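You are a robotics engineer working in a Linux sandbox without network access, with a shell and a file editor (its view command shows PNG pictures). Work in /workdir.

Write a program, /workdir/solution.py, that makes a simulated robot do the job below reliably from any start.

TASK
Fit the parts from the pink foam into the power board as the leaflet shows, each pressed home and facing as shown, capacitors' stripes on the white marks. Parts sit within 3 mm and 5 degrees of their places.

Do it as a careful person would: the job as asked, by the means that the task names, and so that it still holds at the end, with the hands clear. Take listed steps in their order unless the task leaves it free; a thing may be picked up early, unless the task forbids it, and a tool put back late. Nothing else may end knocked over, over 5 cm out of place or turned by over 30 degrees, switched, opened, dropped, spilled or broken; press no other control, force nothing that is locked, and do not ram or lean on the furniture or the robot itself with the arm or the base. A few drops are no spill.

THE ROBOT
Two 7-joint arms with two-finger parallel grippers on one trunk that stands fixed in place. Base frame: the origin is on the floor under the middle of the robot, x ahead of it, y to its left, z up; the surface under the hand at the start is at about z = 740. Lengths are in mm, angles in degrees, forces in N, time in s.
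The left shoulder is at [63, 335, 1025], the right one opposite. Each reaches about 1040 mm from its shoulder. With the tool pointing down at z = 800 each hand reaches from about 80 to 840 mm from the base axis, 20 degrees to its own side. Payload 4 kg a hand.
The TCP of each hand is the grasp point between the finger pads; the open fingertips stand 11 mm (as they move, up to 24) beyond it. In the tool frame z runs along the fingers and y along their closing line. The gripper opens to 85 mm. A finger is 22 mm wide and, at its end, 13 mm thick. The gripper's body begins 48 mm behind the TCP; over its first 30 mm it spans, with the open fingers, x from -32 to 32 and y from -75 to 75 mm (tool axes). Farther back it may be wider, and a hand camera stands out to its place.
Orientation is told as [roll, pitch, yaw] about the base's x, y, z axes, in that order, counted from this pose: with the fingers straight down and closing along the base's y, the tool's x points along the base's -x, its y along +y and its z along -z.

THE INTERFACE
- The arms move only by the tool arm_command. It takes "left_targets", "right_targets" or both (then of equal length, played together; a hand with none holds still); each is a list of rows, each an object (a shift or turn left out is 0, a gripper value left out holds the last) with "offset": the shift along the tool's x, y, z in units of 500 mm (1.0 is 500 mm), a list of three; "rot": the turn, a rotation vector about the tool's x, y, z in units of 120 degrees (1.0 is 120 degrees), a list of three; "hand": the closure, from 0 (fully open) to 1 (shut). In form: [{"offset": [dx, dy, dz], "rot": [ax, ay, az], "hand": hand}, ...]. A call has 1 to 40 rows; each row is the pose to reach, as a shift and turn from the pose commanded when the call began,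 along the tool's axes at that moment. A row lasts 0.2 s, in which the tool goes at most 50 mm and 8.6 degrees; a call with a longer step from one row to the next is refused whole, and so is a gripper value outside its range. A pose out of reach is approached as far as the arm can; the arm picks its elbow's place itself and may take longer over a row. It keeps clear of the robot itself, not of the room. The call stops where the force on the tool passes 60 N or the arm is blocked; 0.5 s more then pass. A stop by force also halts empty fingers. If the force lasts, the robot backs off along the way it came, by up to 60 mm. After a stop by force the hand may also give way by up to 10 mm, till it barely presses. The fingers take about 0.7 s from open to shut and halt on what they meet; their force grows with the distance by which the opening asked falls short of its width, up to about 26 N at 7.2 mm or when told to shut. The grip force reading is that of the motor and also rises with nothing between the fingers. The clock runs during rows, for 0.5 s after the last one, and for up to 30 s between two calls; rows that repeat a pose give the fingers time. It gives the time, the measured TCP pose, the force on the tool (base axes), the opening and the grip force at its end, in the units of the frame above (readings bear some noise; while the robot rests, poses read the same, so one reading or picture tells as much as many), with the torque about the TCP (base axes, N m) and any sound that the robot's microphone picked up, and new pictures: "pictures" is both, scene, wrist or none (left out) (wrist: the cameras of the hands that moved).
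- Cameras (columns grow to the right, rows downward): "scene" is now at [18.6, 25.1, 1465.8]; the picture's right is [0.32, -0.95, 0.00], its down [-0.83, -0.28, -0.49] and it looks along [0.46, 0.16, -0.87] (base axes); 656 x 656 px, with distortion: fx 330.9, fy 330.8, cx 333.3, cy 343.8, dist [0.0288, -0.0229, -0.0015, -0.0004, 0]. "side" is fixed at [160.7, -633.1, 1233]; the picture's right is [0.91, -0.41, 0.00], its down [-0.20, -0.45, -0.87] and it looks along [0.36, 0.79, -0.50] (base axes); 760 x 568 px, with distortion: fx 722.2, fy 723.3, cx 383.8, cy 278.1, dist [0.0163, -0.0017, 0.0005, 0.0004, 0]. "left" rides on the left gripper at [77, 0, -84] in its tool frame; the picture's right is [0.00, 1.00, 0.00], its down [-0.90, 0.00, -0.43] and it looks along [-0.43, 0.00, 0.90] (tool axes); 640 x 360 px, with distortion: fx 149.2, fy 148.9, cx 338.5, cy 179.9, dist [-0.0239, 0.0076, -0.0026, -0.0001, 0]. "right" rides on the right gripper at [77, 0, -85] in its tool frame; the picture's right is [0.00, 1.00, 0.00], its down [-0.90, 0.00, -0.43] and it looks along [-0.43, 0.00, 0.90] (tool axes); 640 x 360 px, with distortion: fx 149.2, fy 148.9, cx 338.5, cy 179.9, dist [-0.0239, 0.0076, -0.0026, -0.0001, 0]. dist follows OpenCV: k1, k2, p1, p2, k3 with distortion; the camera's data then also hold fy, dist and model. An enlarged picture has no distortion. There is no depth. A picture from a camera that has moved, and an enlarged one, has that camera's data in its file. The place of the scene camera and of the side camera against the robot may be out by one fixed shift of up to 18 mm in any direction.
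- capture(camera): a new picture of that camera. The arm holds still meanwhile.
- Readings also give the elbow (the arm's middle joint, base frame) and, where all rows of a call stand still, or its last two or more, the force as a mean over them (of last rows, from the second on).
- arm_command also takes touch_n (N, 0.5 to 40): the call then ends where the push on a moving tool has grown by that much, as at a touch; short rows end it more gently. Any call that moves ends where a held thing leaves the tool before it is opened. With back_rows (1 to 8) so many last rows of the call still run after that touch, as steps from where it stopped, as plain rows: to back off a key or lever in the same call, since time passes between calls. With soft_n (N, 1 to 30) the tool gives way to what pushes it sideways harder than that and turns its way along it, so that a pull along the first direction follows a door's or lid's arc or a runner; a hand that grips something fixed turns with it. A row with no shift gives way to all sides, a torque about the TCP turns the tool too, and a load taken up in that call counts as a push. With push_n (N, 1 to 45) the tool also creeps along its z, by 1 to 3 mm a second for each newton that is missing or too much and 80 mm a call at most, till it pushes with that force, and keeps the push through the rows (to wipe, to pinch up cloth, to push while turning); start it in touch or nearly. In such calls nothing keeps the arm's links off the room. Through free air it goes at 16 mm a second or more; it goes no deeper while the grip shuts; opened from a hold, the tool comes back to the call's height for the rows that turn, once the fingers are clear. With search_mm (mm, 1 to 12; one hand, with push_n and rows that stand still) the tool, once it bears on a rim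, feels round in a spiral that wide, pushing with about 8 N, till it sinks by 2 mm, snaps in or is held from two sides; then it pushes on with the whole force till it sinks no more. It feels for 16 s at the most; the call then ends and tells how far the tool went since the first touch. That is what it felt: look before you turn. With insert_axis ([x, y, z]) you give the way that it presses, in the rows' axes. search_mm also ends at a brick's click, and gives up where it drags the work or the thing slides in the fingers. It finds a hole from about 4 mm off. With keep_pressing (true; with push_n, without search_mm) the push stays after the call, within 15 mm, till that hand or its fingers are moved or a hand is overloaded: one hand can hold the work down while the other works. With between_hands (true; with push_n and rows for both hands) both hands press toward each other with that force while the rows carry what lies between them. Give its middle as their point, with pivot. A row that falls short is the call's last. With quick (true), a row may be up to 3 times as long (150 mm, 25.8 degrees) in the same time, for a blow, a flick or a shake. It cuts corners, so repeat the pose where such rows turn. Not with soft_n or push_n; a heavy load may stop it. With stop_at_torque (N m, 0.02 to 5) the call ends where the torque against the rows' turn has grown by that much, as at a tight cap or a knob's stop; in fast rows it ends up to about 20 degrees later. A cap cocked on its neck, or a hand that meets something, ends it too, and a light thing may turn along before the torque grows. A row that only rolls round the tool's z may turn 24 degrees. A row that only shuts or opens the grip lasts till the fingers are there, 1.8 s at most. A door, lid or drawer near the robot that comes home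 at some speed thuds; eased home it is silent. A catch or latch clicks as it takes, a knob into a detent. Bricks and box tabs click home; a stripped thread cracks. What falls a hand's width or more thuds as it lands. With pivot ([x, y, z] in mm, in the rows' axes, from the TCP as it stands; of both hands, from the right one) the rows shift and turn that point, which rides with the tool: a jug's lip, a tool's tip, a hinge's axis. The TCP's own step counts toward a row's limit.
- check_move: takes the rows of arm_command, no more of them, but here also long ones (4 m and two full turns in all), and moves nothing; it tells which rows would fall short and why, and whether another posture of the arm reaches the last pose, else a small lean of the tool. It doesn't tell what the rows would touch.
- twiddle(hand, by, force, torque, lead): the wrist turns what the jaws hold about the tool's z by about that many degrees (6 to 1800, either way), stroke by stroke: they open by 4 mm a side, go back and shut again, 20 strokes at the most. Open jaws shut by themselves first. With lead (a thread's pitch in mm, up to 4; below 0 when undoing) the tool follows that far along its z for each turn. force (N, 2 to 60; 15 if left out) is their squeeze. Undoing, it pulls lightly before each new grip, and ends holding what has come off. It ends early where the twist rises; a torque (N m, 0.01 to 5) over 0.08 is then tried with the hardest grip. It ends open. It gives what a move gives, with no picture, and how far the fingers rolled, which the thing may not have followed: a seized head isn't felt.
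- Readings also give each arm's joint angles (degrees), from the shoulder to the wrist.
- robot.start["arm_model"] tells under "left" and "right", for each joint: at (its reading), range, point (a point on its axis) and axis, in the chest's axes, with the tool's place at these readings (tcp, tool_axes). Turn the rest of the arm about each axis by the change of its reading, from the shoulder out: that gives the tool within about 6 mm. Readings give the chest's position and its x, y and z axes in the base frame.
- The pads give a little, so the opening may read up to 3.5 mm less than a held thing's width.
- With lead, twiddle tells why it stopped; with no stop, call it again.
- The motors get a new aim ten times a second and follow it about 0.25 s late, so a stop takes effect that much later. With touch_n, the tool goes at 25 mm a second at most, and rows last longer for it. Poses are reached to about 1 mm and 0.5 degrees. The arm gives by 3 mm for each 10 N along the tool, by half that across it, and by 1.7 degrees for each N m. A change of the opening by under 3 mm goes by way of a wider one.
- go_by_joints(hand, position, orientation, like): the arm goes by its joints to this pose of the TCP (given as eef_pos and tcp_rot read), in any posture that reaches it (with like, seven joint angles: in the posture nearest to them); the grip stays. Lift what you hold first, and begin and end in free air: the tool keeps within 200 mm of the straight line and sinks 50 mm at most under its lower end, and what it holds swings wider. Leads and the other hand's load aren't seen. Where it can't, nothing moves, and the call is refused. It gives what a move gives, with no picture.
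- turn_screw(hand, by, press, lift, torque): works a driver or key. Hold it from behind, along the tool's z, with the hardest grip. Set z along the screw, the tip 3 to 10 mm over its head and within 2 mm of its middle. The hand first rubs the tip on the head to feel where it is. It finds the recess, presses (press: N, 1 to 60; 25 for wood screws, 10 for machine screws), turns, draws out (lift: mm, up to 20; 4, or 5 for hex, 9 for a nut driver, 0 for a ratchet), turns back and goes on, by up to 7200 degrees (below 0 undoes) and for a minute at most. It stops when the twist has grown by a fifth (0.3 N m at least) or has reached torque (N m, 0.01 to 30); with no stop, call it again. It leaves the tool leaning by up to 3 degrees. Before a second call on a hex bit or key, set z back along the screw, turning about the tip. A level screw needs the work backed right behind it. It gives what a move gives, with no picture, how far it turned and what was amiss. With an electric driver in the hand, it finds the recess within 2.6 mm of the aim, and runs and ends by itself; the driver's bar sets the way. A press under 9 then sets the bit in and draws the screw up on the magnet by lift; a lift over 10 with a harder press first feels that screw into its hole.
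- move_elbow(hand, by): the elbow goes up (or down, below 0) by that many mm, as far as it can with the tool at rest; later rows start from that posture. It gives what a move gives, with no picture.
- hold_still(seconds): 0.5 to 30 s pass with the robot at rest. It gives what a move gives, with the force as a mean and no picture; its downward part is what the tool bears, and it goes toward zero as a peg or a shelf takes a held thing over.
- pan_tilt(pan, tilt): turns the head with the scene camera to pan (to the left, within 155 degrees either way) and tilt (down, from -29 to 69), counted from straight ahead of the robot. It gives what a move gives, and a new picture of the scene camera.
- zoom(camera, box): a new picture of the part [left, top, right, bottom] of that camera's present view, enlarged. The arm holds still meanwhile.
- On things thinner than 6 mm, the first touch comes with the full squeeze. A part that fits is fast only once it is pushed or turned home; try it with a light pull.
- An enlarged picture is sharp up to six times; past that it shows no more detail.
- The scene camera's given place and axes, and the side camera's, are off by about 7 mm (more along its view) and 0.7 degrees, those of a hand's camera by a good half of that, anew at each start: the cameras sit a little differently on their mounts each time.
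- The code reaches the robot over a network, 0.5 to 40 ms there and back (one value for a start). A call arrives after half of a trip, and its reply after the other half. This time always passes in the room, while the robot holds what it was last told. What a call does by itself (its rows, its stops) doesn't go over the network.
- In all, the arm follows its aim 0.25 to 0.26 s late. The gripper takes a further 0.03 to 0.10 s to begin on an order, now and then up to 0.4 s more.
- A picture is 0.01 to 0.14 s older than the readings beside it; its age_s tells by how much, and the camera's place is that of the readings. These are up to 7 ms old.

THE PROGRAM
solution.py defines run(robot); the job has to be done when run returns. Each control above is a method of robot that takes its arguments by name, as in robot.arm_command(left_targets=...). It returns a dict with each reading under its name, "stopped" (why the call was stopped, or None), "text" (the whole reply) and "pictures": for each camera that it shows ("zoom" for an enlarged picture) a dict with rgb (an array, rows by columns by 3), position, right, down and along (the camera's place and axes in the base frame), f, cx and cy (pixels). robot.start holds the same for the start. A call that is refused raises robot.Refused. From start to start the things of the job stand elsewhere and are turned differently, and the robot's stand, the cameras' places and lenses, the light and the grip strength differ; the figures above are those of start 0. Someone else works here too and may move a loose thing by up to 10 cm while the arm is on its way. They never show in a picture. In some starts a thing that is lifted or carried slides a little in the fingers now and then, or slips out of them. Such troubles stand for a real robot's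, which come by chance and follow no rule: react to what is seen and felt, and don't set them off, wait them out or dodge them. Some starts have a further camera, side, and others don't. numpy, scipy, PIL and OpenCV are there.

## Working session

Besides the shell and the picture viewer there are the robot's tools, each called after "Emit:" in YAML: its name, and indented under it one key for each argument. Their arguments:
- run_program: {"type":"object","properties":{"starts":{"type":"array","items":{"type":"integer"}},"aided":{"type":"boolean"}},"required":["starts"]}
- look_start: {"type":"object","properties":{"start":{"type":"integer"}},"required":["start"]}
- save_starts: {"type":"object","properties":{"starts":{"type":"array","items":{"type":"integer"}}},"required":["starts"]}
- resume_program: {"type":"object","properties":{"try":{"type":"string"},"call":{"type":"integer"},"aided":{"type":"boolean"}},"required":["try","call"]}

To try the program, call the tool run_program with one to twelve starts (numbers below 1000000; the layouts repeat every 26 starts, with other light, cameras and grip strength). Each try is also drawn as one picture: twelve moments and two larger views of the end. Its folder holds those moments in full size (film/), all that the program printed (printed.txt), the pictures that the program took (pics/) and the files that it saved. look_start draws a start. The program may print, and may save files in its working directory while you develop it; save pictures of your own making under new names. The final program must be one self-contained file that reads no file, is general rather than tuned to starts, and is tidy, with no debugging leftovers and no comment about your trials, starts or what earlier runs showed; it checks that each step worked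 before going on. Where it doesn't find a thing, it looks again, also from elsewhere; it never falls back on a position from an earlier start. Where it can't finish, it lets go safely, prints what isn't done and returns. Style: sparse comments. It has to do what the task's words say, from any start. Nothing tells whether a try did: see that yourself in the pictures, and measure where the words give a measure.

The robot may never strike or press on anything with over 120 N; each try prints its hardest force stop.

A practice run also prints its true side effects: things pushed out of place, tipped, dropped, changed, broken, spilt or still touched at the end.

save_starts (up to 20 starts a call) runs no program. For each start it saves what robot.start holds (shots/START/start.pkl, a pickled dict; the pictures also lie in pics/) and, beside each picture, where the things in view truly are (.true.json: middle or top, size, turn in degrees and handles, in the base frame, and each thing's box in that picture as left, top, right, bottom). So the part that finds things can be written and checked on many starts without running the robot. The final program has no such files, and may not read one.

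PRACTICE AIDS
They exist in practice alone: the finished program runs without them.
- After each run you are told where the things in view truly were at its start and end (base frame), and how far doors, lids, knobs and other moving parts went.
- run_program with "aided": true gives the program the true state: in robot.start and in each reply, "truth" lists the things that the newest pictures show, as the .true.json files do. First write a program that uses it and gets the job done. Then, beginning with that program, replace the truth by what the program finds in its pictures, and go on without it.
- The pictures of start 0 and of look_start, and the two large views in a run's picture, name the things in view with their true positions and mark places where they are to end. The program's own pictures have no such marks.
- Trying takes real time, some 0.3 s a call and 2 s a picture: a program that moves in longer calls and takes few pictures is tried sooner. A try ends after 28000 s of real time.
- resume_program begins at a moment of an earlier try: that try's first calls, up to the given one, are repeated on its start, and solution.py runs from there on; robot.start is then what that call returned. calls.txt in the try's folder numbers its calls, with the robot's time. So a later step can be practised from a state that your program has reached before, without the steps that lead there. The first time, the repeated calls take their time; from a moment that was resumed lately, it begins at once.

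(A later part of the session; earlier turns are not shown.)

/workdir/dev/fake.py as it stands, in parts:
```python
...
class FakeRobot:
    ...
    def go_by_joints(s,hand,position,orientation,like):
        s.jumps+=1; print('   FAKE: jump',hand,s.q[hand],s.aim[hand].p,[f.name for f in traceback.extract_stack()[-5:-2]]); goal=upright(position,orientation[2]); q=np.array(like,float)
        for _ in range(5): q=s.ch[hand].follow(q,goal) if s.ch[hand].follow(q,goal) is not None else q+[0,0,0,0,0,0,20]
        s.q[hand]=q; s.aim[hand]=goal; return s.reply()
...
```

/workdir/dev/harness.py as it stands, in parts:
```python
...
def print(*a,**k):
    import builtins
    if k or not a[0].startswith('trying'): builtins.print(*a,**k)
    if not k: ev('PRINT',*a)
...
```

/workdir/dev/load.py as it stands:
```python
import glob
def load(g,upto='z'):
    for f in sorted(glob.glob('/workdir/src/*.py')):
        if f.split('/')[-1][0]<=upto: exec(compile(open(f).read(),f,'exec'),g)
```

```bash
cd /workdir && sed -n 330,690p src/f_job.py
```

```text
    def hold_foam(self, arm, spot):
        """Presses the foam down with shut fingers. Gives the hand's way back, and how hard one may pull at a spot."""
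        bench, picker, options = self.bench, self.other(arm), []
        half, points, relief = bench.foam_size / 2, hand_points(0), cv2.dilate(bench.relief(), disc(3))

        def lever(place):
            near, far = (half + np.outer((-1, 1), bench.foam.inv()(point)[:2]) for point in (spot, place))
            return (near / far).max()

        def free(goal):
            return bench.headroom(goal(points), relief) > -0.5 and \
                min(hand_gap(goal(points) + rise * Z, picker.aim, picker.width) for rise in (-14, 0, HOVER)) > 15

        places = bench.foam([(*(half - 16) * (u, v), 0) for u in np.linspace(-1, 1, 13) for v in np.linspace(-1, 1, 9)])
        for (side, tilt), yaw in itertools.product(((0, 40), (45, 35), (-45, 35), (0, 15)), (0, 90, -90)):
            R = turn(Z, 90 * arm.sign + side) @ turn(Y, tilt) @ upright(spot, yaw).R
            touch = Pose(R=R).along(-fingertip(0) * Z)
            touch = touch.moved(-touch(points)[:, 2].min() * Z)
            options += [(lever(place) + abs(side) / 100 + abs(yaw) / 300, touch.moved(place))
                        for place in places if lever(place) < 6]
        self.grip(arm, 0)
        goal = self.first_reached(arm, options, free)
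        if goal is None:
            return None, 1
        way_back = self.travel(arm, goal.moved(HOVER * Z))
        self.line(arm, goal.moved(8 * Z))
        self.creep(arm, goal.moved(-6 * Z))
        self.line(arm, arm.aim.moved(-7 * Z), step=3, touch_n=35)
        return way_back, min(1 + 0.8 * arm.force / lever(goal(fingertip(0) * Z)), 8)

    def put_down(self, arm):
        """Lays the load on a free spot."""
        bench, part, hold = self.bench, arm.load, arm.hold
        self.park(self.other(arm))
        down, points, relief, options = resting(part.kind, hold), self.outline(arm), bench.relief(), []
        level = np.degrees(np.arctan2(down[0], down[2]))
        spots, pitches = bench.free_spots(arm.chain.shoulder), np.linspace(0, np.clip(level, -45, 45), 5)
        for (cost, spot), pitch, yaw in itertools.product(spots, pitches, range(-180, 180, 30)):
            R = turn(Z, yaw) @ levelled(arm.aim).R @ turn(Y, -pitch)
            goal = Pose(spot - R @ hold(part.kind.middle), R)
            goal = goal.moved(-bench.headroom(goal(points), relief) * Z)
            drop = goal(hold(part.kind.skin))[:, 2].min() - spot[2]
            options.append((cost / 4 + drop + abs(pitch - level) / 4 + abs(yaw) / 90, goal))
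        goal = self.first_reached(arm, options)
        if goal is None:
            raise Trouble(f'there is no place to put the {part.kind.name} down')
        self.travel(arm, goal.moved(HOVER * Z))
        self.line(arm, goal.moved(8 * Z))
        self.creep(arm, goal.moved(-4 * Z), 3)
        self.line(arm, arm.aim.moved(0.6 * Z))
        part.pose, part.failed, arm.load = arm.pose @ hold, [], None
        bench.loose.append(part)
        self.line(arm, arm.aim, arm.width + 4)
        self.grip(arm, arm.width + 10)
        self.line(arm, arm.aim.along(-HOVER * Z))

    def drag(self, part):
        """Draws a part that no grasp can take into the open."""
        options = [(cost + 10 * sum(gap < 8 and twist < 20 for gap, twist in map(start.gap, part.failed)), start)
                   for cost, start in drags(self.bench, part)]
        for arm in sorted(self.arms, key=lambda arm: arm.strain(part.middle)):
            self.park(self.other(arm))
            start = self.first_reached(arm, options)
            if start:
                break
        else:
            raise Trouble(f'the {part.kind.name} can be neither gripped nor drawn')
        part.failed.append(start)
        self.travel(arm, start.moved(HOVER * Z), 0)
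        self.line(arm, start.moved(8 * Z))
        self.trim(arm, start.moved(8 * Z), 0.7)
        self.creep(arm, start.moved(-3 * Z), 2.5)
        self.line(arm, arm.aim.along(STROKE * Y), step=3, push_n=3)
        part.pose = part.pose.moved(0.7 * STROKE * start.R[:, 1])
        self.line(arm, arm.aim.moved(HOVER * Z))

    def measure(self, arm, trust):
        """Fits the pose of the load in the hand, from both hands' cameras, with some trust in what is known of it."""
        kind, pose = arm.load.kind, arm.pose @ arm.hold
        centre = pose(kind.middle)
        sights = [Sight(self.look(eye, centre, 5), kind, centre) for eye in self.arms]
        axes = np.c_[np.cross(arm.pose.R[:, 1], pose.R[:, 2]), arm.pose.R[:, 1], pose.R[:, 2]]
        spread, options = np.array([2.5, 0.5, 2.5, 1, 6, 1]), dict(trust=trust, axes=axes, least_shown=0.4)
        spread[3::2] = (2, 10) if kind.rolls else (1, 1)
        fit = settle(kind, sights, pose, False, spread=spread, **options)
        if fit[1] < 0.2:
            fit = max(fit, settle(kind, sights, pose, True, spread=2 * spread, **options), key=lambda fit: fit[1])
        if fit[1] < 0.1:
            raise Trouble(f'the {kind.name} was not recognised in the hand')
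        arm.hold = arm.pose.inv() @ fit[0]

    def meeting(self, giver, index):
        """Poses of both hands for a hand-over, and the side of the taker's camera."""
        taker, kind, hold = self.other(giver), giver.load.kind, giver.hold
        apart = angle(hold.R[:, 2], -Z)
        for (lean, centre), share in itertools.product(self.stations(), (0.5, 0.35, 0.65)):
            R = lean @ turn(X, taker.sign * share * apart) @ upright(centre, taker.sign * 90).R
            give = Pose(centre - R @ hold(kind.middle), R)
            for side in (1, -1):
                take, width = taking(kind, give @ hold, give.R[:, 1], side)
                rise = self.clearance(centre, [give(self.outline(giver)), take(hand_points(width + 10))]) * Z
                ready = take.moved(rise).along(-HOVER * Z)
                rows, q = self.path(taker, ready, points=hand_points(60), beside=give.moved(rise))
                if rows and taker.chain.room(q) > 12 and self.can_stand(giver, give.moved(rise)) and \
                        self.seat_poses(taker, index, take.inv() @ give @ hold, width + 6, ready, q):
                    return give.moved(rise), ready, side
        raise Trouble(f'there is no way to hand the {kind.name} over')

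    def can_stand(self, arm, pose, beside=None):
        rows, q = self.path(arm, pose, points=self.outline(arm, 0 if arm.load else 60), beside=beside)
        return bool(rows) and arm.chain.room(q) > 12

    def hand_over(self, giver, index):
        taker, part = self.other(giver), giver.load
        give, ready, side = self.meeting(giver, index)
        self.travel(giver, give)
        self.travel(taker, ready, 60)
        self.measure(giver, 0.03)
        pose = giver.pose @ giver.hold
        take, width = taking(part.kind, pose, giver.pose.R[:, 1], side)
        pads = pose.inv()(giver.pose([(x, 0, fingertip(giver.width)) for x in (-PAD, PAD)]))
        free = part.kind.height - pads[:, 2].max()
        if free < 5 or angle(pose.R[:, 2], -giver.pose.R[:, 2]) < 70:
            raise Trouble(f'the {part.kind.name} sits badly in the hand')
        take = take.along(min(free - part.kind.lip + 0.3, 0) * Z)
        near = take.along(-(part.kind.lip + 3) * Z)
        self.line(taker, near, width + 10)
        self.trim(taker, near, 0.7)
        if self.creep(taker, take) > 2:
            raise Trouble(f'the taking hand met something beside the {part.kind.name}')
        self.trim(taker, take, 0.5)
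        self.grip(taker, 0)
        if abs(taker.width - width + 0.5) > 2.5:
            self.grip(taker, width + 10)
            raise Trouble(f'the taking hand did not close on the {part.kind.name} as planned')
        taker.load, taker.hold, giver.load = part, seated(part.kind, taker.pose.inv() @ pose, taker.width), None
        self.grip(giver, giver.width + 14)
        self.line(giver, giver.aim.along(-HOVER * Z))
        self.grip(giver, 60)

    def present(self, arm):
        """Shows a hand's load to the other hand's camera."""
        other, kind, hold = self.other(arm), arm.load.kind, arm.hold
        self.park(other)
        for (lean, centre), yaw in itertools.product(self.stations(), (180, 0)):
            R = lean @ turn(X, -45 * arm.sign) @ upright(centre, yaw).R
            show = Pose(centre - R @ hold(kind.middle), R)
            R = lean @ turn(X, 45 * arm.sign) @ upright(centre, 90 * arm.sign).R
            watch = Pose(centre, R).along((8, 0, -45 - kind.radius))
            rise = self.clearance(centre, [show(self.outline(arm)), watch(hand_points(60))]) * Z
            if self.can_stand(arm, show.moved(rise)) and self.can_stand(other, watch.moved(rise), show.moved(rise)):
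                self.travel(arm, show.moved(rise))
                return self.travel(other, watch.moved(rise), 60)
        raise Trouble(f'there is no way to show the {kind.name} to the other hand')

    def check_holes(self, index, view):
        """Shifts the board to where its empty holes are seen. Tells whether they were."""
        bench, spot = self.bench, self.bench.slot(index).p
        holes = bench.board(bench.empty_holes())
        dots = view.on_level(find_dots(view, spot, printed_board), spot[2])
        shift, count = best_shift(holes[np.linalg.norm(holes - spot, axis=1) < 60, :2], dots[:, :2], 3, 0.8)
        if count >= 2:
            bench.set_board(bench.board.moved((*shift, 0)))
        return count >= 2

    def insert(self, arm, index):
        """Sets the load's pins in their holes and pushes. Tells whether the part went in."""
        bench, kind = self.bench, arm.load.kind
        self.line(arm, arm.aim.along(-25 * Z))
        if arm is self.right:
            self.park(self.left)
        goals = self.seat_poses(arm, index, arm.hold, arm.width + 6)
        if not goals:
            self.park(arm)
            goals = self.seat_poses(arm, index, arm.hold, arm.width + 6)
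        if not goals:
            raise Trouble(f'there is no way to seat the {kind.name}')
        seat = bench.board.inv() @ goals[0]
        hover, aside = goals[0].moved(HOVER * Z), 25 + kind.radius / 2
        stands = (hover.moved(levelled(hover).R @ shift)
                  for shift in ((-aside, 0, -5), (0, aside, -5), (0, -aside, -5), (0, 0, -60)))
        self.travel(arm, next((stand for stand in stands if self.path(arm, stand)[0]), hover))
        if not self.check_holes(index, self.look(arm, bench.slot(index).p, 3)) and index not in self.doubted:
            self.doubted.add(index)
            raise Lost(f'the holes for the {kind.name} are not where they were seen')
        goal = bench.board @ seat
        self.travel(arm, goal.moved(HOVER * Z))
        self.line(arm, goal.moved((PIN + 12) * Z))
        if self.creep(arm, goal.moved((PIN + 2.5) * Z)) < 1.5:
            self.trim(arm, goal.moved((PIN + 2.5) * Z), 0.3)
            reply = self.play(arm, [arm.aim] * 3, push_n=15, search_mm=3, insert_axis=(-arm.aim.R[2]).tolist())
            miss = arm.pose.p - goal.p
            if np.linalg.norm(miss[:2]) < 3.5 and miss[2] < (4 if 'snap' in reply['text'] else 1.5):
                return True
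        self.line(arm, arm.aim.moved(HOVER * Z), step=10)
        return False

    def press(self, arm, index):
        """Lets go of the part, presses it home and checks how it stands."""
        bench, part = self.bench, arm.load
        kind, slot, arm.load = part.kind, bench.slot(index), None
        part.pose, bench.fitted[index] = slot, part
        self.grip(arm, arm.width + 6)
        self.line(arm, arm.aim.along(-22 * Z))
        top = Pose(slot((0, 0, kind.height + fingertip(0))), levelled(arm.aim).R)
        self.line(arm, top.moved(9 * Z), 0)
        self.grip(arm, 0)
        self.creep(arm, top.moved(-9 * Z), 12)
        proud = arm.pose.p[2] - top.p[2]
        self.line(arm, top.moved(HOVER * Z), 60)
        if not -4.5 < proud < 1.8 or kind.faces and self.faces_wrong(arm, part):
            bench.loose.append(bench.fitted.pop(index))
            raise Trouble(f'the {kind.name} does not sit as it should')

    def faces_wrong(self, arm, part):
        """Whether two looks agree that a fitted part is turned the wrong way round."""
        views = []
        for shift in (0, -50):
            self.line(arm, arm.aim.along(shift * X))
            views.append(self.look(arm, part.middle, 5))
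            sights = self.bench.sights(part.kind, views, part.middle, without=part)
            pose, _, margin = settle(part.kind, sights, part.pose, False, 0.02, (1, 1, 1, 1, 1, 3), part.pose.R)
            if differ(part.kind, pose, part.pose) < 90 or margin < 0.01:
                return False
        part.pose = pose
        return True

    # The order of the work

    def choose(self, index):
        """The part to handle next for a slot: one that is in the way there, else one that belongs there."""
        bench, kind = self.bench, SLOTS[index][0]
        room = bench.slot(index)(kind.skin[::5])
        parts = [part for part in bench.loose if part.hull.distance(room).min() < 14] or \
            [part for part in bench.loose if part.kind is kind]
        if not parts:
            raise Lost(f'no {kind.name} was found')
        return min(parts, key=lambda part: 0.3 * len(part.failed) - part.score)

    def fetch(self, index):
        """One try at bringing a part, held by its top, before both cameras. Gives the arm that holds it, if any."""
        for part in [part for part in self.bench.loose if not part.score]:
            self.inspect(part, min(self.arms, key=lambda arm: arm.strain(part.middle)))
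        part, takers = self.choose(index), self.takers(index)
        if not takers:
            raise Lost('the board is out of reach')
        if len(part.failed) > 4:
            self.forget(part, 'could not be taken')
        taker = min(takers, key=takers.get)
        self.inspect(part, taker if part.pose.R[2, 2] > 0.8 else self.other(taker))
        grasp = self.plan(part, index if part.kind is SLOTS[index][0] else None) or self.make_room(part)
        if grasp is None:
            return self.drag(part)
        self.pick(grasp)
        if grasp.role == 'move':
            return self.put_down(grasp.arm)
        if grasp.role == 'give':
            self.hand_over(grasp.arm, index)
            return self.other(grasp.arm)
        self.present(grasp.arm)
        return grasp.arm

    def make_room(self, part):
        """A grasp that takes a neighbour of the part away, or None."""
        gap = lambda other: part.hull.distance(other.pose(other.kind.skin[::5])).min()
        for other in sorted((other for other in self.bench.loose if other is not part and gap(other) < 16), key=gap):
            if len(other.failed) < 2 and self.plan(other):
                self.inspect(other, self.right)
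                return self.plan(other)
        return None

    def fit(self, index):
        arm = self.fetch(index)
        for trust in (0.06, 0.01, 0) if arm else ():
            self.measure(arm, trust)
            if self.insert(arm, index):
                self.press(arm, index)
                self.troubles = 0
                return
            self.present(arm)
        if arm:
            raise Trouble(f'the {SLOTS[index][0].name} did not go into its holes')

    def let_go(self):
        """Backs the hands off, and lays down what they hold."""
        skyline, together = self.bench.skyline(), np.linalg.norm(self.left.aim.p - self.right.aim.p) < 130
        for arm in sorted(self.arms, key=lambda arm: arm.load is not None):
            if not arm.load:
                self.grip(arm, max(arm.opening, arm.width + 6))
            if together or self.bench.headroom(arm.aim(self.outline(arm)), skyline) < 0:
                self.line(arm, arm.aim.along(-HOVER * Z), touch_n=25)
        for arm in self.arms:
            if arm.load:
                self.put_down(arm)

    def finish_step(self, indices):
        """Fits the parts of one step of the leaflet, and clears up after each trouble."""
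        troubled = lost = False
        for _ in range(20 + 5 * len(indices)):
            left = [index for index in indices if index not in self.bench.fitted]
            if not left:
                return
            try:
                if troubled:
                    self.let_go()
                if lost:
                    self.search_again()
                troubled = lost = False
                self.fit(left[self.troubles // 4 % len(left)])
            except self.mishaps as trouble:
                print('trying again:', trouble)
                self.troubles, troubled = self.troubles + 1, True
                lost = lost or isinstance(trouble, Lost) or self.troubles % 3 == 0
        raise Trouble('a step of the leaflet could not be finished')

    def seen_in_place(self, part, views):
        sights = self.bench.sights(part.kind, views, part.middle, without=part)
        return not sights or refine(part.kind, sights, part.pose, np.ones(6), bands=(1.4, 0.8))[1] > -0.03

    def review(self):
        """Looks over the board, and strikes what is not in its place off the list of fitted parts."""
        bench, views = self.bench, self.circle(self.left, self.bench.board.p, CALIBRATION[::2])
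        bench.fitted = {index: part for index, part in bench.fitted.items() if self.seen_in_place(part, views)}

    def work(self):
        for attempt in range(4):
            try:
                self.prepare(attempt == 0)
                break
            except self.mishaps as trouble:
                print('looking again:', trouble)
        else:
            raise Trouble('the things of the job were not found')
        for _ in range(2):
            for indices in ORDER:
                self.finish_step(indices)
            self.review()
            if len(self.bench.fitted) == len(SLOTS):
                break

    def stand_back(self):
        for action in (self.let_go, lambda: self.park(self.left), lambda: self.park(self.right)):
            try:
                action()
            except self.mishaps as trouble:
                print('while standing back:', trouble)


def run(robot):
    job = Job(robot)
    try:
        job.work()
    except job.mishaps as trouble:
        print('stopped:', trouble)
    finally:
        job.stand_back()
    missing = [kind.name for index, (kind, _) in enumerate(SLOTS) if index not in job.bench.fitted]
    print('not fitted: ' + ', '.join(missing) if missing else 'all parts are fitted')
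```

```bash
cd /workdir && python3 - <<'E'
import pickle,glob
for s in (209,309,310,300,307,17,0):
    d=pickle.load(open(f'shots/{s}/start.pkl','rb'))
    print(s,d['right_eef_pos'],d['right_tcp_rot'],d['right_elbow'],d['left_eef_pos'],d['left_elbow'])
m=d['arm_model']['right']
for k,v in m.items(): print(k,v)
E
cat > solution.py <<'E'
def run(robot):
    s = robot.start
    print(s['right_joint angles'], s['right_eef_pos'])
    for pos, ori, like in (([480, -560, 970], [0, 0, 180], [-30, 25, 0, 90, 0, 65, 0]),
                           ([480, -560, 970], [0, 0, 0], [-30, 25, 0, 90, 0, 65, 140]),
                           (s['right_eef_pos'], s['right_tcp_rot'], [-62, 34, -99, 92, 34, 93, 143])):
        try:
            r = robot.go_by_joints(hand='right', position=pos, orientation=ori, like=like)
            print('ok', r['text'])
        except robot.Refused as e:
            print('refused', e)
E
```

```text
209 [427.8, -336.1, 1088.2] [0.0, -0.1, 0.0] [179.8, -526.8, 1375.3] [438.5, 138.4, 1067.9] [186.7, 324.7, 1422.3]
309 [435.3, -325.9, 1059.2] [0.0, -0.1, 0.0] [210.9, -545.9, 1351.5] [528.1, 128.0, 1014.2] [289.9, 324.7, 1379.8]
310 [418.7, -346.9, 1085.8] [0.0, -0.1, 0.0] [178.1, -545.9, 1365.3] [538.8, 70.9, 1072.8] [290.8, 264.3, 1371.3]
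300 [470.4, -272.6, 1026.3] [0.0, -0.1, 0.0] [249.9, -499.2, 1358.2] [442.4, 125.2, 1094.3] [193.4, 318.9, 1423.4]
307 [459.7, -290.4, 1040.8] [0.0, 0.0, 0.0] [233.2, -507.8, 1363.4] [447.5, 106.7, 1090.5] [204.2, 302.8, 1422.1]
17 [513.5, -178.2, 1025.7] [0.0, 0.0, 0.0] [270.5, -372.0, 1386.7] [485.4, 317.6, 1035.1] [246.6, 523.7, 1348.8]
0 [376.2, -5.1, 986.0] [0.0, 0.0, 0.0] [179.8, -223.3, 1412.0] [507.9, 367.8, 1051.6] [219.2, 251.2, 1405.2]
at [43.25, 22.73, -3.38, 89.31, 1.41, 67.99, 133.13]
range [[-175.0, 175.0], [-126.0, 126.0], [-175.0, 175.0], [2.0, 145.0], [-175.0, 175.0], [-117.0, 117.0], [-175.0, 175.0]]
point [[60.0, -330.0, -128.4], [63.7, -333.9, 0.0], [127.3, -282.9, 194.0], [181.9, -222.8, 388.2], [309.3, -77.3, 310.3], [376.3, -5.4, 270.6], [376.2, -5.3, 103.2]]
axis [[0.0, 0.0, 1.0], [-0.6852, 0.7284, 0.0], [-0.2814, -0.2647, -0.9223], [-0.7236, 0.6898, 0.0228], [-0.6335, -0.677, 0.3746], [-0.7302, 0.6833, 0.0], [-0.0001, -0.0001, 1.0]]
slides [False, False, False, False, False, False, False]
tcp [376.2, -5.3, -38.9]
tool_axes [[-1.0, -0.0005, -0.0001], [-0.0005, 1.0, 0.0001], [0.0001, 0.0001, -1.0]]
```

Emit:
run_program:
  starts: [209]

```text
start 209: the program ran to its end; ended at 19 s after 3 calls; force stops 0; side effects: none; picture: runs/043_start209/film.png
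truly, at the start (base frame, mm): bare power board middle [507.0, 209.0, 755.0], turned 87.0 degrees; mains connector middle [531.0, -140.0, 747.0], turned -141.0 degrees; output connector middle [288.0, 83.0, 745.0], turned 129.0 degrees; mains capacitor middle [553.0, -2.0, 745.0], turned 128.0 degrees; mains capacitor middle [278.0, -294.0, 745.0], turned 75.0 degrees; film capacitor middle [358.0, -359.0, 744.0], turned 148.0 degrees; relay middle [464.0, -358.0, 747.0], turned 160.0 degrees; rectifier middle [443.0, -145.0, 760.0], turned -90.0 degrees; electrolytic capacitor middle [264.0, -256.0, 747.0], turned 136.0 degrees; electrolytic capacitor middle [281.0, -77.0, 746.0], turned 62.0 degrees; electrolytic capacitor middle [557.0, -122.0, 748.0], turned 92.0 degrees; electrolytic capacitor middle [290.0, -202.0, 748.0], turned -89.0 degrees; electrolytic capacitor middle [347.0, 90.0, 748.0], turned 46.0 degrees; line choke middle [600.0, -218.0, 749.0], turned -38.0 degrees; line choke middle [272.0, -174.0, 749.0], turned 154.0 degrees; standby transformer middle [487.0, 23.0, 751.0], turned 56.0 degrees
truly, at the end (base frame, mm): bare power board middle [507.0, 209.0, 755.0], turned 87.0 degrees; mains connector middle [531.0, -140.0, 747.0], turned -141.0 degrees; output connector middle [288.0, 83.0, 745.0], turned 129.0 degrees; mains capacitor middle [553.0, -2.0, 745.0], turned 128.0 degrees; mains capacitor middle [278.0, -294.0, 745.0], turned 75.0 degrees; film capacitor middle [358.0, -359.0, 744.0], turned 148.0 degrees; relay middle [464.0, -358.0, 747.0], turned 160.0 degrees; rectifier middle [443.0, -145.0, 760.0], turned -90.0 degrees; electrolytic capacitor middle [264.0, -256.0, 747.0], turned 136.0 degrees; electrolytic capacitor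 middle [281.0, -77.0, 746.0], turned 62.0 degrees; electrolytic capacitor middle [557.0, -122.0, 748.0], turned 92.0 degrees; electrolytic capacitor middle [290.0, -202.0, 748.0], turned -89.0 degrees; electrolytic capacitor middle [347.0, 90.0, 748.0], turned 46.0 degrees; line choke middle [600.0, -218.0, 749.0], turned -38.0 degrees; line choke middle [272.0, -174.0, 749.0], turned 154.0 degrees; standby transformer middle [487.0, 23.0, 751.0], turned 56.0 degrees
[118.4, -34.3, 81.0, 92.1, 34.0, 93.2, 143.0] [427.8, -336.1, 1088.2]
ok clock: 7.8
left_eef_pos: [438.5, 138.4, 1067.9]
left_tcp_rot: [0.0, 0.0, 0.0]
left_ft_force: [-0.4, 0.5, -0.1]
left_wrist_torque: [0.01, 0.01, 0.0]
left_width: 85.3
left_finger_force: 0.0
left_joint angles: [5.6, 18.3, -29.6, 83.1, 9.0, 81.0, 144.6]
left_elbow: [186.7, 324.7, 1422.3]
right_eef_pos: [480.6, -560.3, 970.4]
right_tcp_rot: [-0.1, 0.0, -179.9]
right_ft_force: [-0.2, 0.1, -0.4]
right_wrist_torque: [-0.03, 0.02, 0.0]
right_width: 84.8
right_finger_force: 0.1
right_joint angles: [-41.1, 28.2, -19.0, 85.3, 9.5, 68.0, 20.8]
right_elbow: [204.7, -464.5, 1393.3]
chest position: [0.0, 0.2, 1024.8]
chest axes: [[1.0, 0.0, 0.0], [0.0, 1.0, 0.0], [0.0, 0.0, 1.0]]
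head pan, tilt: [-3.0, 60.1]
ok clock: 16.3
left_eef_pos: [438.5, 138.4, 1067.9]
left_tcp_rot: [0.0, 0.0, 0.0]
left_ft_force: [-0.5, -0.1, -0.2]
left_wrist_torque: [-0.03, 0.01, -0.01]
left_width: 85.3
left_finger_force: 0.2
left_joint angles: [5.6, 18.3, -29.6, 83.0, 9.0, 81.0, 144.6]
left_elbow: [186.7, 324.7, 1422.3]
right_eef_pos: [480.0, -559.9, 970.0]
right_tcp_rot: [-0.1, 0.0, 0.0]
right_ft_force: [0.1, 0.2, -0.5]
right_wrist_torque: [0.01, 0.01, 0.01]
right_width: 84.8
right_finger_force: 0.1
right_joint angles: [-64.6, 42.6, -66.5, 84.7, 39.4, 78.4, 175.8]
right_elbow: [169.4, -589.9, 1337.2]
chest position: [0.0, 0.2, 1024.8]
chest axes: [[1.0, 0.0, 0.0], [0.0, 1.0, 0.0], [0.0, 0.0, 1.0]]
head pan, tilt: [-3.0, 60.1]
ok clock: 18.6
left_eef_pos: [438.5, 138.4, 1067.9]
left_tcp_rot: [0.0, 0.0, 0.0]
left_ft_force: [0.1, 0.0, 0.2]
left_wrist_torque: [0.03, -0.02, 0.03]
left_width: 85.3
left_finger_force: 0.1
left_joint angles: [5.6, 18.3, -29.6, 83.0, 9.0, 81.0, 144.6]
left_elbow: [186.7, 324.7, 1422.3]
right_eef_pos: [427.4, -335.4, 1087.8]
right_tcp_rot: [0.0, -0.2, -0.1]
right_ft_force: [-0.2, -0.7, -0.3]
right_wrist_torque: [0.0, -0.02, 0.01]
right_width: 84.8
right_finger_force: 0.1
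right_joint angles: [-56.0, 34.3, -94.4, 89.1, 34.4, 93.1, 142.8]
right_elbow: [180.4, -530.5, 1373.3]
chest position: [0.0, 0.2, 1024.8]
chest axes: [[1.0, 0.0, 0.0], [0.0, 1.0, 0.0], [0.0, 0.0, 1.0]]
head pan, tilt: [-3.0, 60.1]
```

```bash
cd /workdir && cat dev/lg; head -c 1500 runs/038_start151/log.txt; echo; cat dev/stub.py; cat dev/harness.py | head -120
```

```text
#!/bin/bash
# lg run from to [width]
awk -v a=$2 -v b=$3 '/^#/{n=substr($1,2)+0} n>=a&&n<=b' /workdir/runs/$1/log.txt | grep -v ' zoom t=' | sed 's/ rt=[0-9]*//; s/arm_ //; s/  */ /g; s/\[ /[/g; s/, / /g' | cut -c1-${4:-230}
#1 arm_ t=3.4 rt=2  L13 [400.7, 630.8, 970.5] [0.0, -0.2, 65.0] F[-0.5, 0.7, -0.2] w85.2 q[-52  24 -15  91   7  66 150] 
#2 arm_ t=4.9 rt=3  R5 [495.6, -386.6, 954.6] [0.1, 0.0, 0.0] F[-0.7, 0.3, 0.3] w85.2 q[-49  43 -74  94  43  76 148] 
#3 zoom t= rt=4   right 1
#4 zoom t= rt=5   right 2
#5 zoom t= rt=5   right 3
#6 zoom t= rt=6   right 4
#7 arm_ t=6.7 rt=7  R5 [317.0, -386.9, 954.8] [0.0, -0.2, 0.0] F[-0.3, 0.5, 0.3] w85.2 q[-83  32 -98 123  35  66 148] 
#8 zoom t= rt=8   right 5
#9 zoom t= rt=9   right 6
#10 zoom t= rt=9   right 7
#11 zoom t= rt=10   right 8
#12 arm_ t=8.8 rt=11  R7 [315.6, -155.3, 954.9] [-0.1, 0.0, 0.0] F[-0.1, 0.5, 0.4] w85.2 q[-24  22 -76 116  25  61 117] 
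#13 zoom t= rt=12   right 9
#14 zoom t= rt=13   right 10
#15 zoom t= rt=13   right 11
#16 zoom t= rt=14   right 12
#17 arm_ t=10.6 rt=15  R5 [497.3, -155.9, 954.8] [0.0, 0.0, 0.0] F[-0.1, 0.7, 0.3] w85.2 q[-14  41 -62  88  37  74 127] 
#18 zoom t= rt=16   right 13
#19 zoom t= rt=17   right 14
#20 zoom t= rt=17   right 15
#21 zoom t= rt=18   right 16
#22 arm_ t=13.6 rt=20  R11 [479.8, -559.9, 970.4] [-0.1, 0.0, -50.3] F[0.9, -0.1, 0.6] w85.2 q[-60  37 -53  85  30  74 133] 
#23 move t=16.0 rt=22  R0 [479.7, -559.2, 970.3] [-0.1, 0.0, -50.3] F[0.6, 0.5, 0.5] w85.2 q[-33  27  -6  86   3  67 156]  right hand out of reach, approached as far as the arm can: row 1
#24 arm_ t=19.3 rt=25  L14 [495.7, 63.2, 955.1] [0.1, 0.0, -0.2] F[-0.5, -0.7, -0.3] w85.2 q[ 10  37 -38  80  23  71 131] 
#25 zoom t= rt=26   le
import sys; sys.path.insert(0,'/workdir/dev')
import harness
harness.SECONDS=3600; harness.TROUBLES=12
run=harness.run
"""Development harness: runs the job with logging and fit overlays."""
import sys, os, time, pickle, traceback; sys.path.insert(0,'/workdir/dev')
import load, spy
load.load(globals())
np.set_printoptions(precision=1,suppress=True,linewidth=200)
KEY={k:n for n,k in KINDS.items()}
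_run=run; S=None; COUNT=[0]; CTX=[]; JOB=[]
def ev(*a):
    S.log('>>',*a)
    with open('events.txt','a') as f: print('#%d'%S.n,*a,file=f)
def ov(sight,kind,pose,label,size=200):
    view=sight.view; reach=kind.radius*1.25+4
    w=Window(view.pose.p,pose(kind.middle),reach,reach/(size//2)*0.9999)
    im=cv2.warpPerspective(view.rgb,view.matrix[:,:3]@w.to_ray,(w.size,)*2,flags=cv2.INTER_CUBIC|cv2.WARP_INVERSE_MAP)
    near,owner,normal=w.draw([s.placed(pose) for s in kind.solids])
    e=np.zeros(near.shape,bool)
    for a,b in((np.s_[1:],np.s_[:-1]),(np.s_[:,1:],np.s_[:,:-1])):
        e[a]|=(owner[a]!=owner[b])|((owner[a]>=0)&((normal[a]*normal[b]).sum(-1)<0.8))
    im[e]=(im[e]*0.5+np.array([255,0,255])*0.5).astype(np.uint8)
    cv2.putText(im,label,(2,12),0,0.4,(0,0,0),3); cv2.putText(im,label,(2,12),0,0.4,(255,255,255),1)
    return im[:size,:size]
def dump(name,kind,sights,pose0,pose,kw):
    """What is needed to repeat a fit offline."""
    vs=[dict(file=s.view.file,fix=(s.view.lens.fix.p,s.view.lens.fix.R),gain=s.view.lens.gain,told=(s.view.told.p,s.view.told.R),f=s.view.f,centre=s.view.centre,
             covers=[(c.corners.astype(np.float32),c.paint,c.planes.astype(np.float32)) for c in s.covers]) for s in sights]
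    with open('fits.pkl','ab') as f: pickle.dump(dict(name=name,n=S.n,kind=KEY[kind],views=vs,pose0=(pose0.p,pose0.R),pose=(pose.p,pose.R),kw=kw),f)
_settle=settle
def settle(kind,sights,pose,turns_over=True,*a_,**kw):
    kw.update(zip(('trust','spread','axes'),a_))
    t=time.process_time(); r=_settle(kind,sights,pose,turns_over,**kw); name=CTX[-1]
    d=pose.inv()@r[0]
    ev(' fit',name,KEY[kind],'score %.2f margin %.2f'%r[1:],'mid',r[0](kind.middle),'z',(r[0].R[:,2]*10),'d',d(kind.middle)-kind.middle,rotvec(d.R),'cpu %.1f'%(time.process_time()-t))
    os.makedirs('fit',exist_ok=True)
    cv2.imwrite('fit/%04d_%s_%s.jpg'%(S.n,name,KEY[kind]),np.hstack([ov(s,kind,r[0],'%d %s %.2f %.2f'%(S.n,name[:4],*r[1:])) for s in sights])[...,::-1])
    dump(name,kind,sights,pose,r[0],dict(kw,turns_over=turns_over))
    return r
_refine=refine
def refine(kind,sights,pose,*a,**kw):
    r=_refine(kind,sights,pose,*a,**kw)
    if CTX and sys._getframe(1).f_code.co_name in('pick','has_slid'):
        name=sys._getframe(1).f_code.co_name; d=pose.inv()@r[0]
        ev(' fit',name,KEY[kind],'score %.2f'%r[1],'d',d(kind.middle)-kind.middle,rotvec(d.R))
        os.makedirs('fit',exist_ok=True)
        cv2.imwrite('fit/%04d_%s_%s.jpg'%(S.n,name,KEY[kind]),np.hstack([ov(s,kind,r[0],'%d %s %.2f'%(S.n,name[:4],r[1])) for s in sights])[...,::-1])
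        dump(name,kind,sights,pose,r[0],kw)
    return r
_view=View.__init__
def view_init(self,picture,*a,**k): _view(self,picture,*a,**k); self.file=S.zooms if S else 0
View.__init__=view_init
def wrapm(name,after=None):
    fn=getattr(Job,name)
    def w(self,*a,**k):
        if name=='fetch' and (COUNT[0]>TROUBLES or time.time()-S.t0>SECONDS): raise Enough()
        CTX.append(name); S.tag=name
        try: r=fn(self,*a,**k)
        except Trouble as e:
            if not getattr(e,'told',0): ev('TROUBLE in',name,type(e).__name__,e); e.told=1; COUNT[0]+=1
            raise
        except (ValueError,IndexError,cv2.error) as e:
            if not getattr(e,'told',0): ev('TROUBLE CRASH in',name,traceback.format_exc()[-600:]); e.told=1; COUNT[0]+=1
            raise
        finally: CTX.pop()
        if after: after(self,r,*a,**k)
        return r
    setattr(Job,name,w)
def stock(j,r,views):
    JOB[:]=[j]; b=j.bench
    if not b.fitted and not os.path.exists('survey.pkl'):
        pickle.dump(dict(foam=(b.foam.p,b.foam.R),size=b.foam_size,board=(b.board.p,b.board.R),table=b.table,truth=S.start.get('truth'),parts=[(KEY[p.kind],p.pose.p,p.pose.R,p.score) for p in b.loose],
          views=[dict(png=cv2.imencode('.png',v.rgb)[1],fix=(v.lens.fix.p,v.lens.fix.R),gain=v.lens.gain,told=(v.told.p,v.told.R),f=v.f,centre=v.centre,covers=[(c.corners,c.paint,c.planes) for c in v.covers]) for v in views]),open('survey.pkl','wb'))
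    pickle.dump({a.side:(a.lens.fix.p,a.lens.fix.R,a.lens.gain) for a in j.arms},open('lens.pkl','wb'))
    b=j.bench; ev('stock',len(b.loose),'foam',b.foam.p,b.foam_size,'board',b.board.p,'%.1f'%heading(b.board.R[:,0]),'table %.1f'%b.table,' '.join('%s%.2f%s'%(KEY[p.kind],p.score,p.middle.round().astype(int)) for p in b.loose),'cpu %.0f'%time.process_time())
    g=Grid(b.foam.p+[0,60,0],(300,480),1.0); acc=np.zeros(g.shape+(3,),np.float32); wt=np.zeros(g.shape,np.float32)
    for v in views:
        f=v.flatten(v.rgb,g,748); m=v.flatten((~v.silhouette(v.covers,5)).astype(np.float32),g,748)>.99
        ww=(m*np.exp(-(np.linalg.norm(g.points(740)-v.pose.p,axis=-1)-300)/8)).astype(np.float32); acc+=f*ww[...,None]; wt+=ww
    im=(acc/np.maximum(wt,1e-35)[...,None]).astype(np.uint8)
    for p in b.loose: cv2.polylines(im,[cv2.convexHull(((p.hull.corners[:,:2]-g.low)/g.step).astype(np.int32))],True,(255,0,255),1)
    im=np.rot90(im,1)[:,::-1].copy()
    for p in b.loose:
        c=(p.middle[:2]-g.low)/g.step; cv2.putText(im,KEY[p.kind],(int(g.shape[0]-c[1])+12,int(g.shape[1]-c[0])-8),0,.45,(255,255,255),1)
    cv2.imwrite('stock_%04d.jpg'%S.n,im[...,::-1])
    cv2.imwrite('relief_%04d.png'%S.n,np.rot90(np.clip((b.relief()-b.table)*1.5,0,255).astype(np.uint8),1)[:,::-1])
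def planned(j,g,part,*a_):
    b=j.bench
    with open('plans.pkl','ab') as f: pickle.dump(dict(n=S.n,foam=(b.foam.p,b.foam.R),size=b.foam_size,board=(b.board.p,b.board.R),table=b.table,tall=cv2.imencode('.png',np.clip(b.tall,0,255).astype(np.uint8))[1],
        parts=[(KEY[p.kind],p.pose.p,p.pose.R) for p in b.loose],which=b.loose.index(part),fitted=list(b.fitted),arms=[(a.q,a.aim.p,a.aim.R) for a in j.arms],a=a_),f)
    ev('plan',KEY[part.kind],'NONE' if g is None else f'{g.role} {g.arm.side} cost {g.cost:.1f} tilt {angle(g.pose.R[:,2],-Z):.0f} w {g.width:.1f}/{g.opening:.0f} at {g.pose.p}')
class Enough(Exception): pass
def fitted(j,r,index):
    ev('== fit',index,KEY[SLOTS[index][0]],'DONE' if index in j.bench.fitted else 'not yet','clock',S.clock,'cpu %.0f'%time.process_time(),'q3',j.left.q[2],j.right.q[2])
    if len(j.bench.fitted)>=LIMIT: raise Enough()
def held(j,r,*a):
    for arm in j.arms:
        if arm.load: ev(' held',arm.side,'w',arm.width,'at',arm.hold.p,'z',arm.hold.R[:,2]*10)
wrapm('take_stock',stock); wrapm('plan',planned); wrapm('fit',fitted); wrapm('pick',held); wrapm('hand_over',held)
_bs=best_shift
def best_shift(m,f,*a):
    r=_bs(m,f,*a)
    if sys._getframe(1).f_code.co_name=='check_holes': ev(' dots',len(m),len(f),r[1])
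    return r
_ch=Job.check_holes
def ch(self,index,view):
    p=self.bench.board.p.copy(); r=_ch(self,index,view); ev(' holes',r,self.bench.board.p-p); return r
Job.check_holes=ch
_creep=Job.creep
def cr(self,arm,goal,*a):
    r=_creep(self,arm,goal,*a); ev(' creep',CTX[-1],'short %.1f'%r,'err',arm.pose.p-goal.p); return r
Job.creep=cr
wrapm('insert',lambda j,r,arm,index: ev(' insert',r,arm.side,'part at',j.bench.slot(index).inv()((arm.pose@arm.hold).p),S.last))
for n in('prepare','inspect','put_down','measure','present','press','let_go','search_again','make_room','fetch','meeting','drag','stand_back','loosen','pry','review'): wrapm(n)
wrapm('hold_foam',lambda j,r,arm,spot: ev(' hold',bool(r[0]),'strength %.1f force %.0f'%(r[1],arm.force),'gap %.0f'%np.linalg.norm((arm.pose(24*Z)-spot)[:2])))
_pull=Job.pull
def pl(self,arm,part):
    r=_pull(self,arm,part); ev(' pull',KEY[part.kind],'%.2f'%r,'z %.1f w %.1f'%(arm.pose.p[2],arm.width),'other %.0f'%self.other(arm).force); return r
Job.pull=pl
def slot_scores(b,views,parts):
    out=[]
    for part in parts:
        sights=b.sights(part.kind,views,part.middle,without=part)
```

```bash
cd /workdir && python3 - <<'E'
import re,glob,numpy as np
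rows=[]
for p in sorted(glob.glob('runs/03[3-8]_*/log.txt')):
    for l in open(p):
        m=re.match(r'#(\d+) (\w+)\s+t=([\d.]+) rt=\d+\s+([LR])\d+ \[([^\]]*)\].* q\[([^\]]*)\]',l)
        if m:
            pos=np.array(eval('['+m[5]+']')); q=np.array(m[6].split(),float)
            home=(400,630,970) if m[4]=='L' else (480,-560,970)
            rows.append((p.split('/')[1],int(m[1]),m[2],m[4],np.linalg.norm(pos-home)<20,q))
print(len(rows))
for side in 'LR':
  for h in (True,False):
    Q=np.array([r[5] for r in rows if r[3]==side and r[4]==h])
    print(side,h,len(Q)); print(np.percentile(Q,[0,1,50,99,100],axis=0).round())
bad=[r for r in rows if r[5][1]<0 and abs(r[5][0])>100]
import collections
print(collections.Counter((r[0],r[3]) for r in bad))
E
```

```text
13655
L True 518
[[ -83.   23.  -82.   89.  -59.   65. -175.]
 [ -82.   23.  -73.   89.  -42.   65. -174.]
 [ -26.   25.   23.   92.  -10.   67.  -53.]
 [   3.   46.   79.   93.   42.   83.  172.]
 [   4.   60.  104.   95.   48.  100.  175.]]
L False 7465
[[ -96.  -22. -124.   19. -101.  -22. -165.]
 [ -51.   16.  -78.   40.  -92.   18. -154.]
 [  19.   44.   -2.  104.   -7.   48.  -47.]
 [  76.   79.   56.  134.   64.   86.  155.]
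 [  89.  108.   90.  144.   84.  117.  176.]]
R True 336
[[ -66.   26.  -72.   84.  -60.   66. -175.]
 [ -66.   26.  -69.   84.  -46.   67. -172.]
 [ -18.   28.   16.   86.   -8.   68.  -81.]
 [  14.   47.   81.   88.   41.   85.  173.]
 [  14.   60.  101.   89.   44.  100.  174.]]
R False 5336
[[ -84.   -2.  -98.   13.  -99.   10. -168.]
 [ -44.   16.  -65.   29.  -86.   17. -156.]
 [  20.   46.   -4.  102.   -7.   51.  -40.]
 [  85.   73.   59.  138.   68.   91.  155.]
 [ 119.   81.  103.  144.  157.  106.  163.]]
Counter()
```

```bash
cd /workdir && cat > solution.py <<'E'
def run(robot):
    s = robot.start
    print(s['right_joint angles'], s['right_eef_pos'], s['right_tcp_rot'])
    for pos, ori, like in (([480, -560, 970], [0, 0, 180], [-30, 25, 0, 90, 0, 65, 0]),):
        try:
            r = robot.go_by_joints(hand='right', position=pos, orientation=ori, like=like)
            print('ok', r['clock'], r['right_joint angles'], r['right_eef_pos'], r['right_tcp_rot'], r['stopped'])
        except robot.Refused as e:
            print('refused', e)
E
```

```text
(no output)
```

Emit:
resume_program:
  try: "039_start209"
  call: 62

```text
start 209: the program ran to its end; ended at 94 s after 1 calls; force stops 0; side effects: none; picture: runs/044_start209/film.png
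truly, at the start (base frame, mm): bare power board middle [507.0, 209.0, 755.0], turned 87.0 degrees; mains connector middle [531.0, -140.0, 747.0], turned -141.0 degrees; output connector middle [288.0, 83.0, 745.0], turned 129.0 degrees; mains capacitor middle [553.0, -2.0, 745.0], turned 128.0 degrees; mains capacitor middle [278.0, -294.0, 745.0], turned 75.0 degrees; film capacitor middle [358.0, -359.0, 744.0], turned 148.0 degrees; relay middle [464.0, -358.0, 747.0], turned 160.0 degrees; rectifier middle [443.0, -145.0, 760.0], turned -90.0 degrees; electrolytic capacitor middle [264.0, -256.0, 747.0], turned 136.0 degrees; electrolytic capacitor middle [281.0, -77.0, 746.0], turned 62.0 degrees; electrolytic capacitor middle [557.0, -122.0, 748.0], turned 92.0 degrees; electrolytic capacitor middle [290.0, -202.0, 748.0], turned -89.0 degrees; electrolytic capacitor middle [347.0, 90.0, 748.0], turned 46.0 degrees; line choke middle [600.0, -218.0, 749.0], turned -38.0 degrees; line choke middle [272.0, -174.0, 749.0], turned 154.0 degrees; standby transformer middle [487.0, 23.0, 751.0], turned 56.0 degrees
truly, at the end (base frame, mm): bare power board middle [507.0, 209.0, 755.0], turned 87.0 degrees; mains connector middle [531.0, -140.0, 747.0], turned -141.0 degrees; output connector middle [288.0, 83.0, 745.0], turned 129.0 degrees; mains capacitor middle [553.0, -2.0, 745.0], turned 128.0 degrees; mains capacitor middle [278.0, -294.0, 745.0], turned 75.0 degrees; film capacitor middle [358.0, -359.0, 744.0], turned 148.0 degrees; relay middle [464.0, -358.0, 747.0], turned 160.0 degrees; rectifier middle [443.0, -145.0, 760.0], turned -90.0 degrees; electrolytic capacitor middle [264.0, -256.0, 747.0], turned 136.0 degrees; electrolytic capacitor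 middle [281.0, -77.0, 746.0], turned 62.0 degrees; electrolytic capacitor middle [557.0, -122.0, 748.0], turned 92.0 degrees; electrolytic capacitor middle [290.0, -202.0, 748.0], turned -89.0 degrees; electrolytic capacitor middle [347.0, 90.0, 748.0], turned 46.0 degrees; line choke middle [600.0, -218.0, 749.0], turned -38.0 degrees; line choke middle [272.0, -174.0, 749.0], turned 154.0 degrees; standby transformer middle [487.0, 23.0, 751.0], turned 56.0 degrees
[138.6, -27.0, 164.9, 86.4, 7.4, 67.6, 41.4] [479.9, -559.0, 971.3] [0.0, -0.1, -163.7]
ok 94.1 [-40.2, 28.1, -18.0, 85.4, 9.3, 68.1, 20.6] [480.4, -559.5, 970.2] [0.2, -0.2, 179.9] None
```

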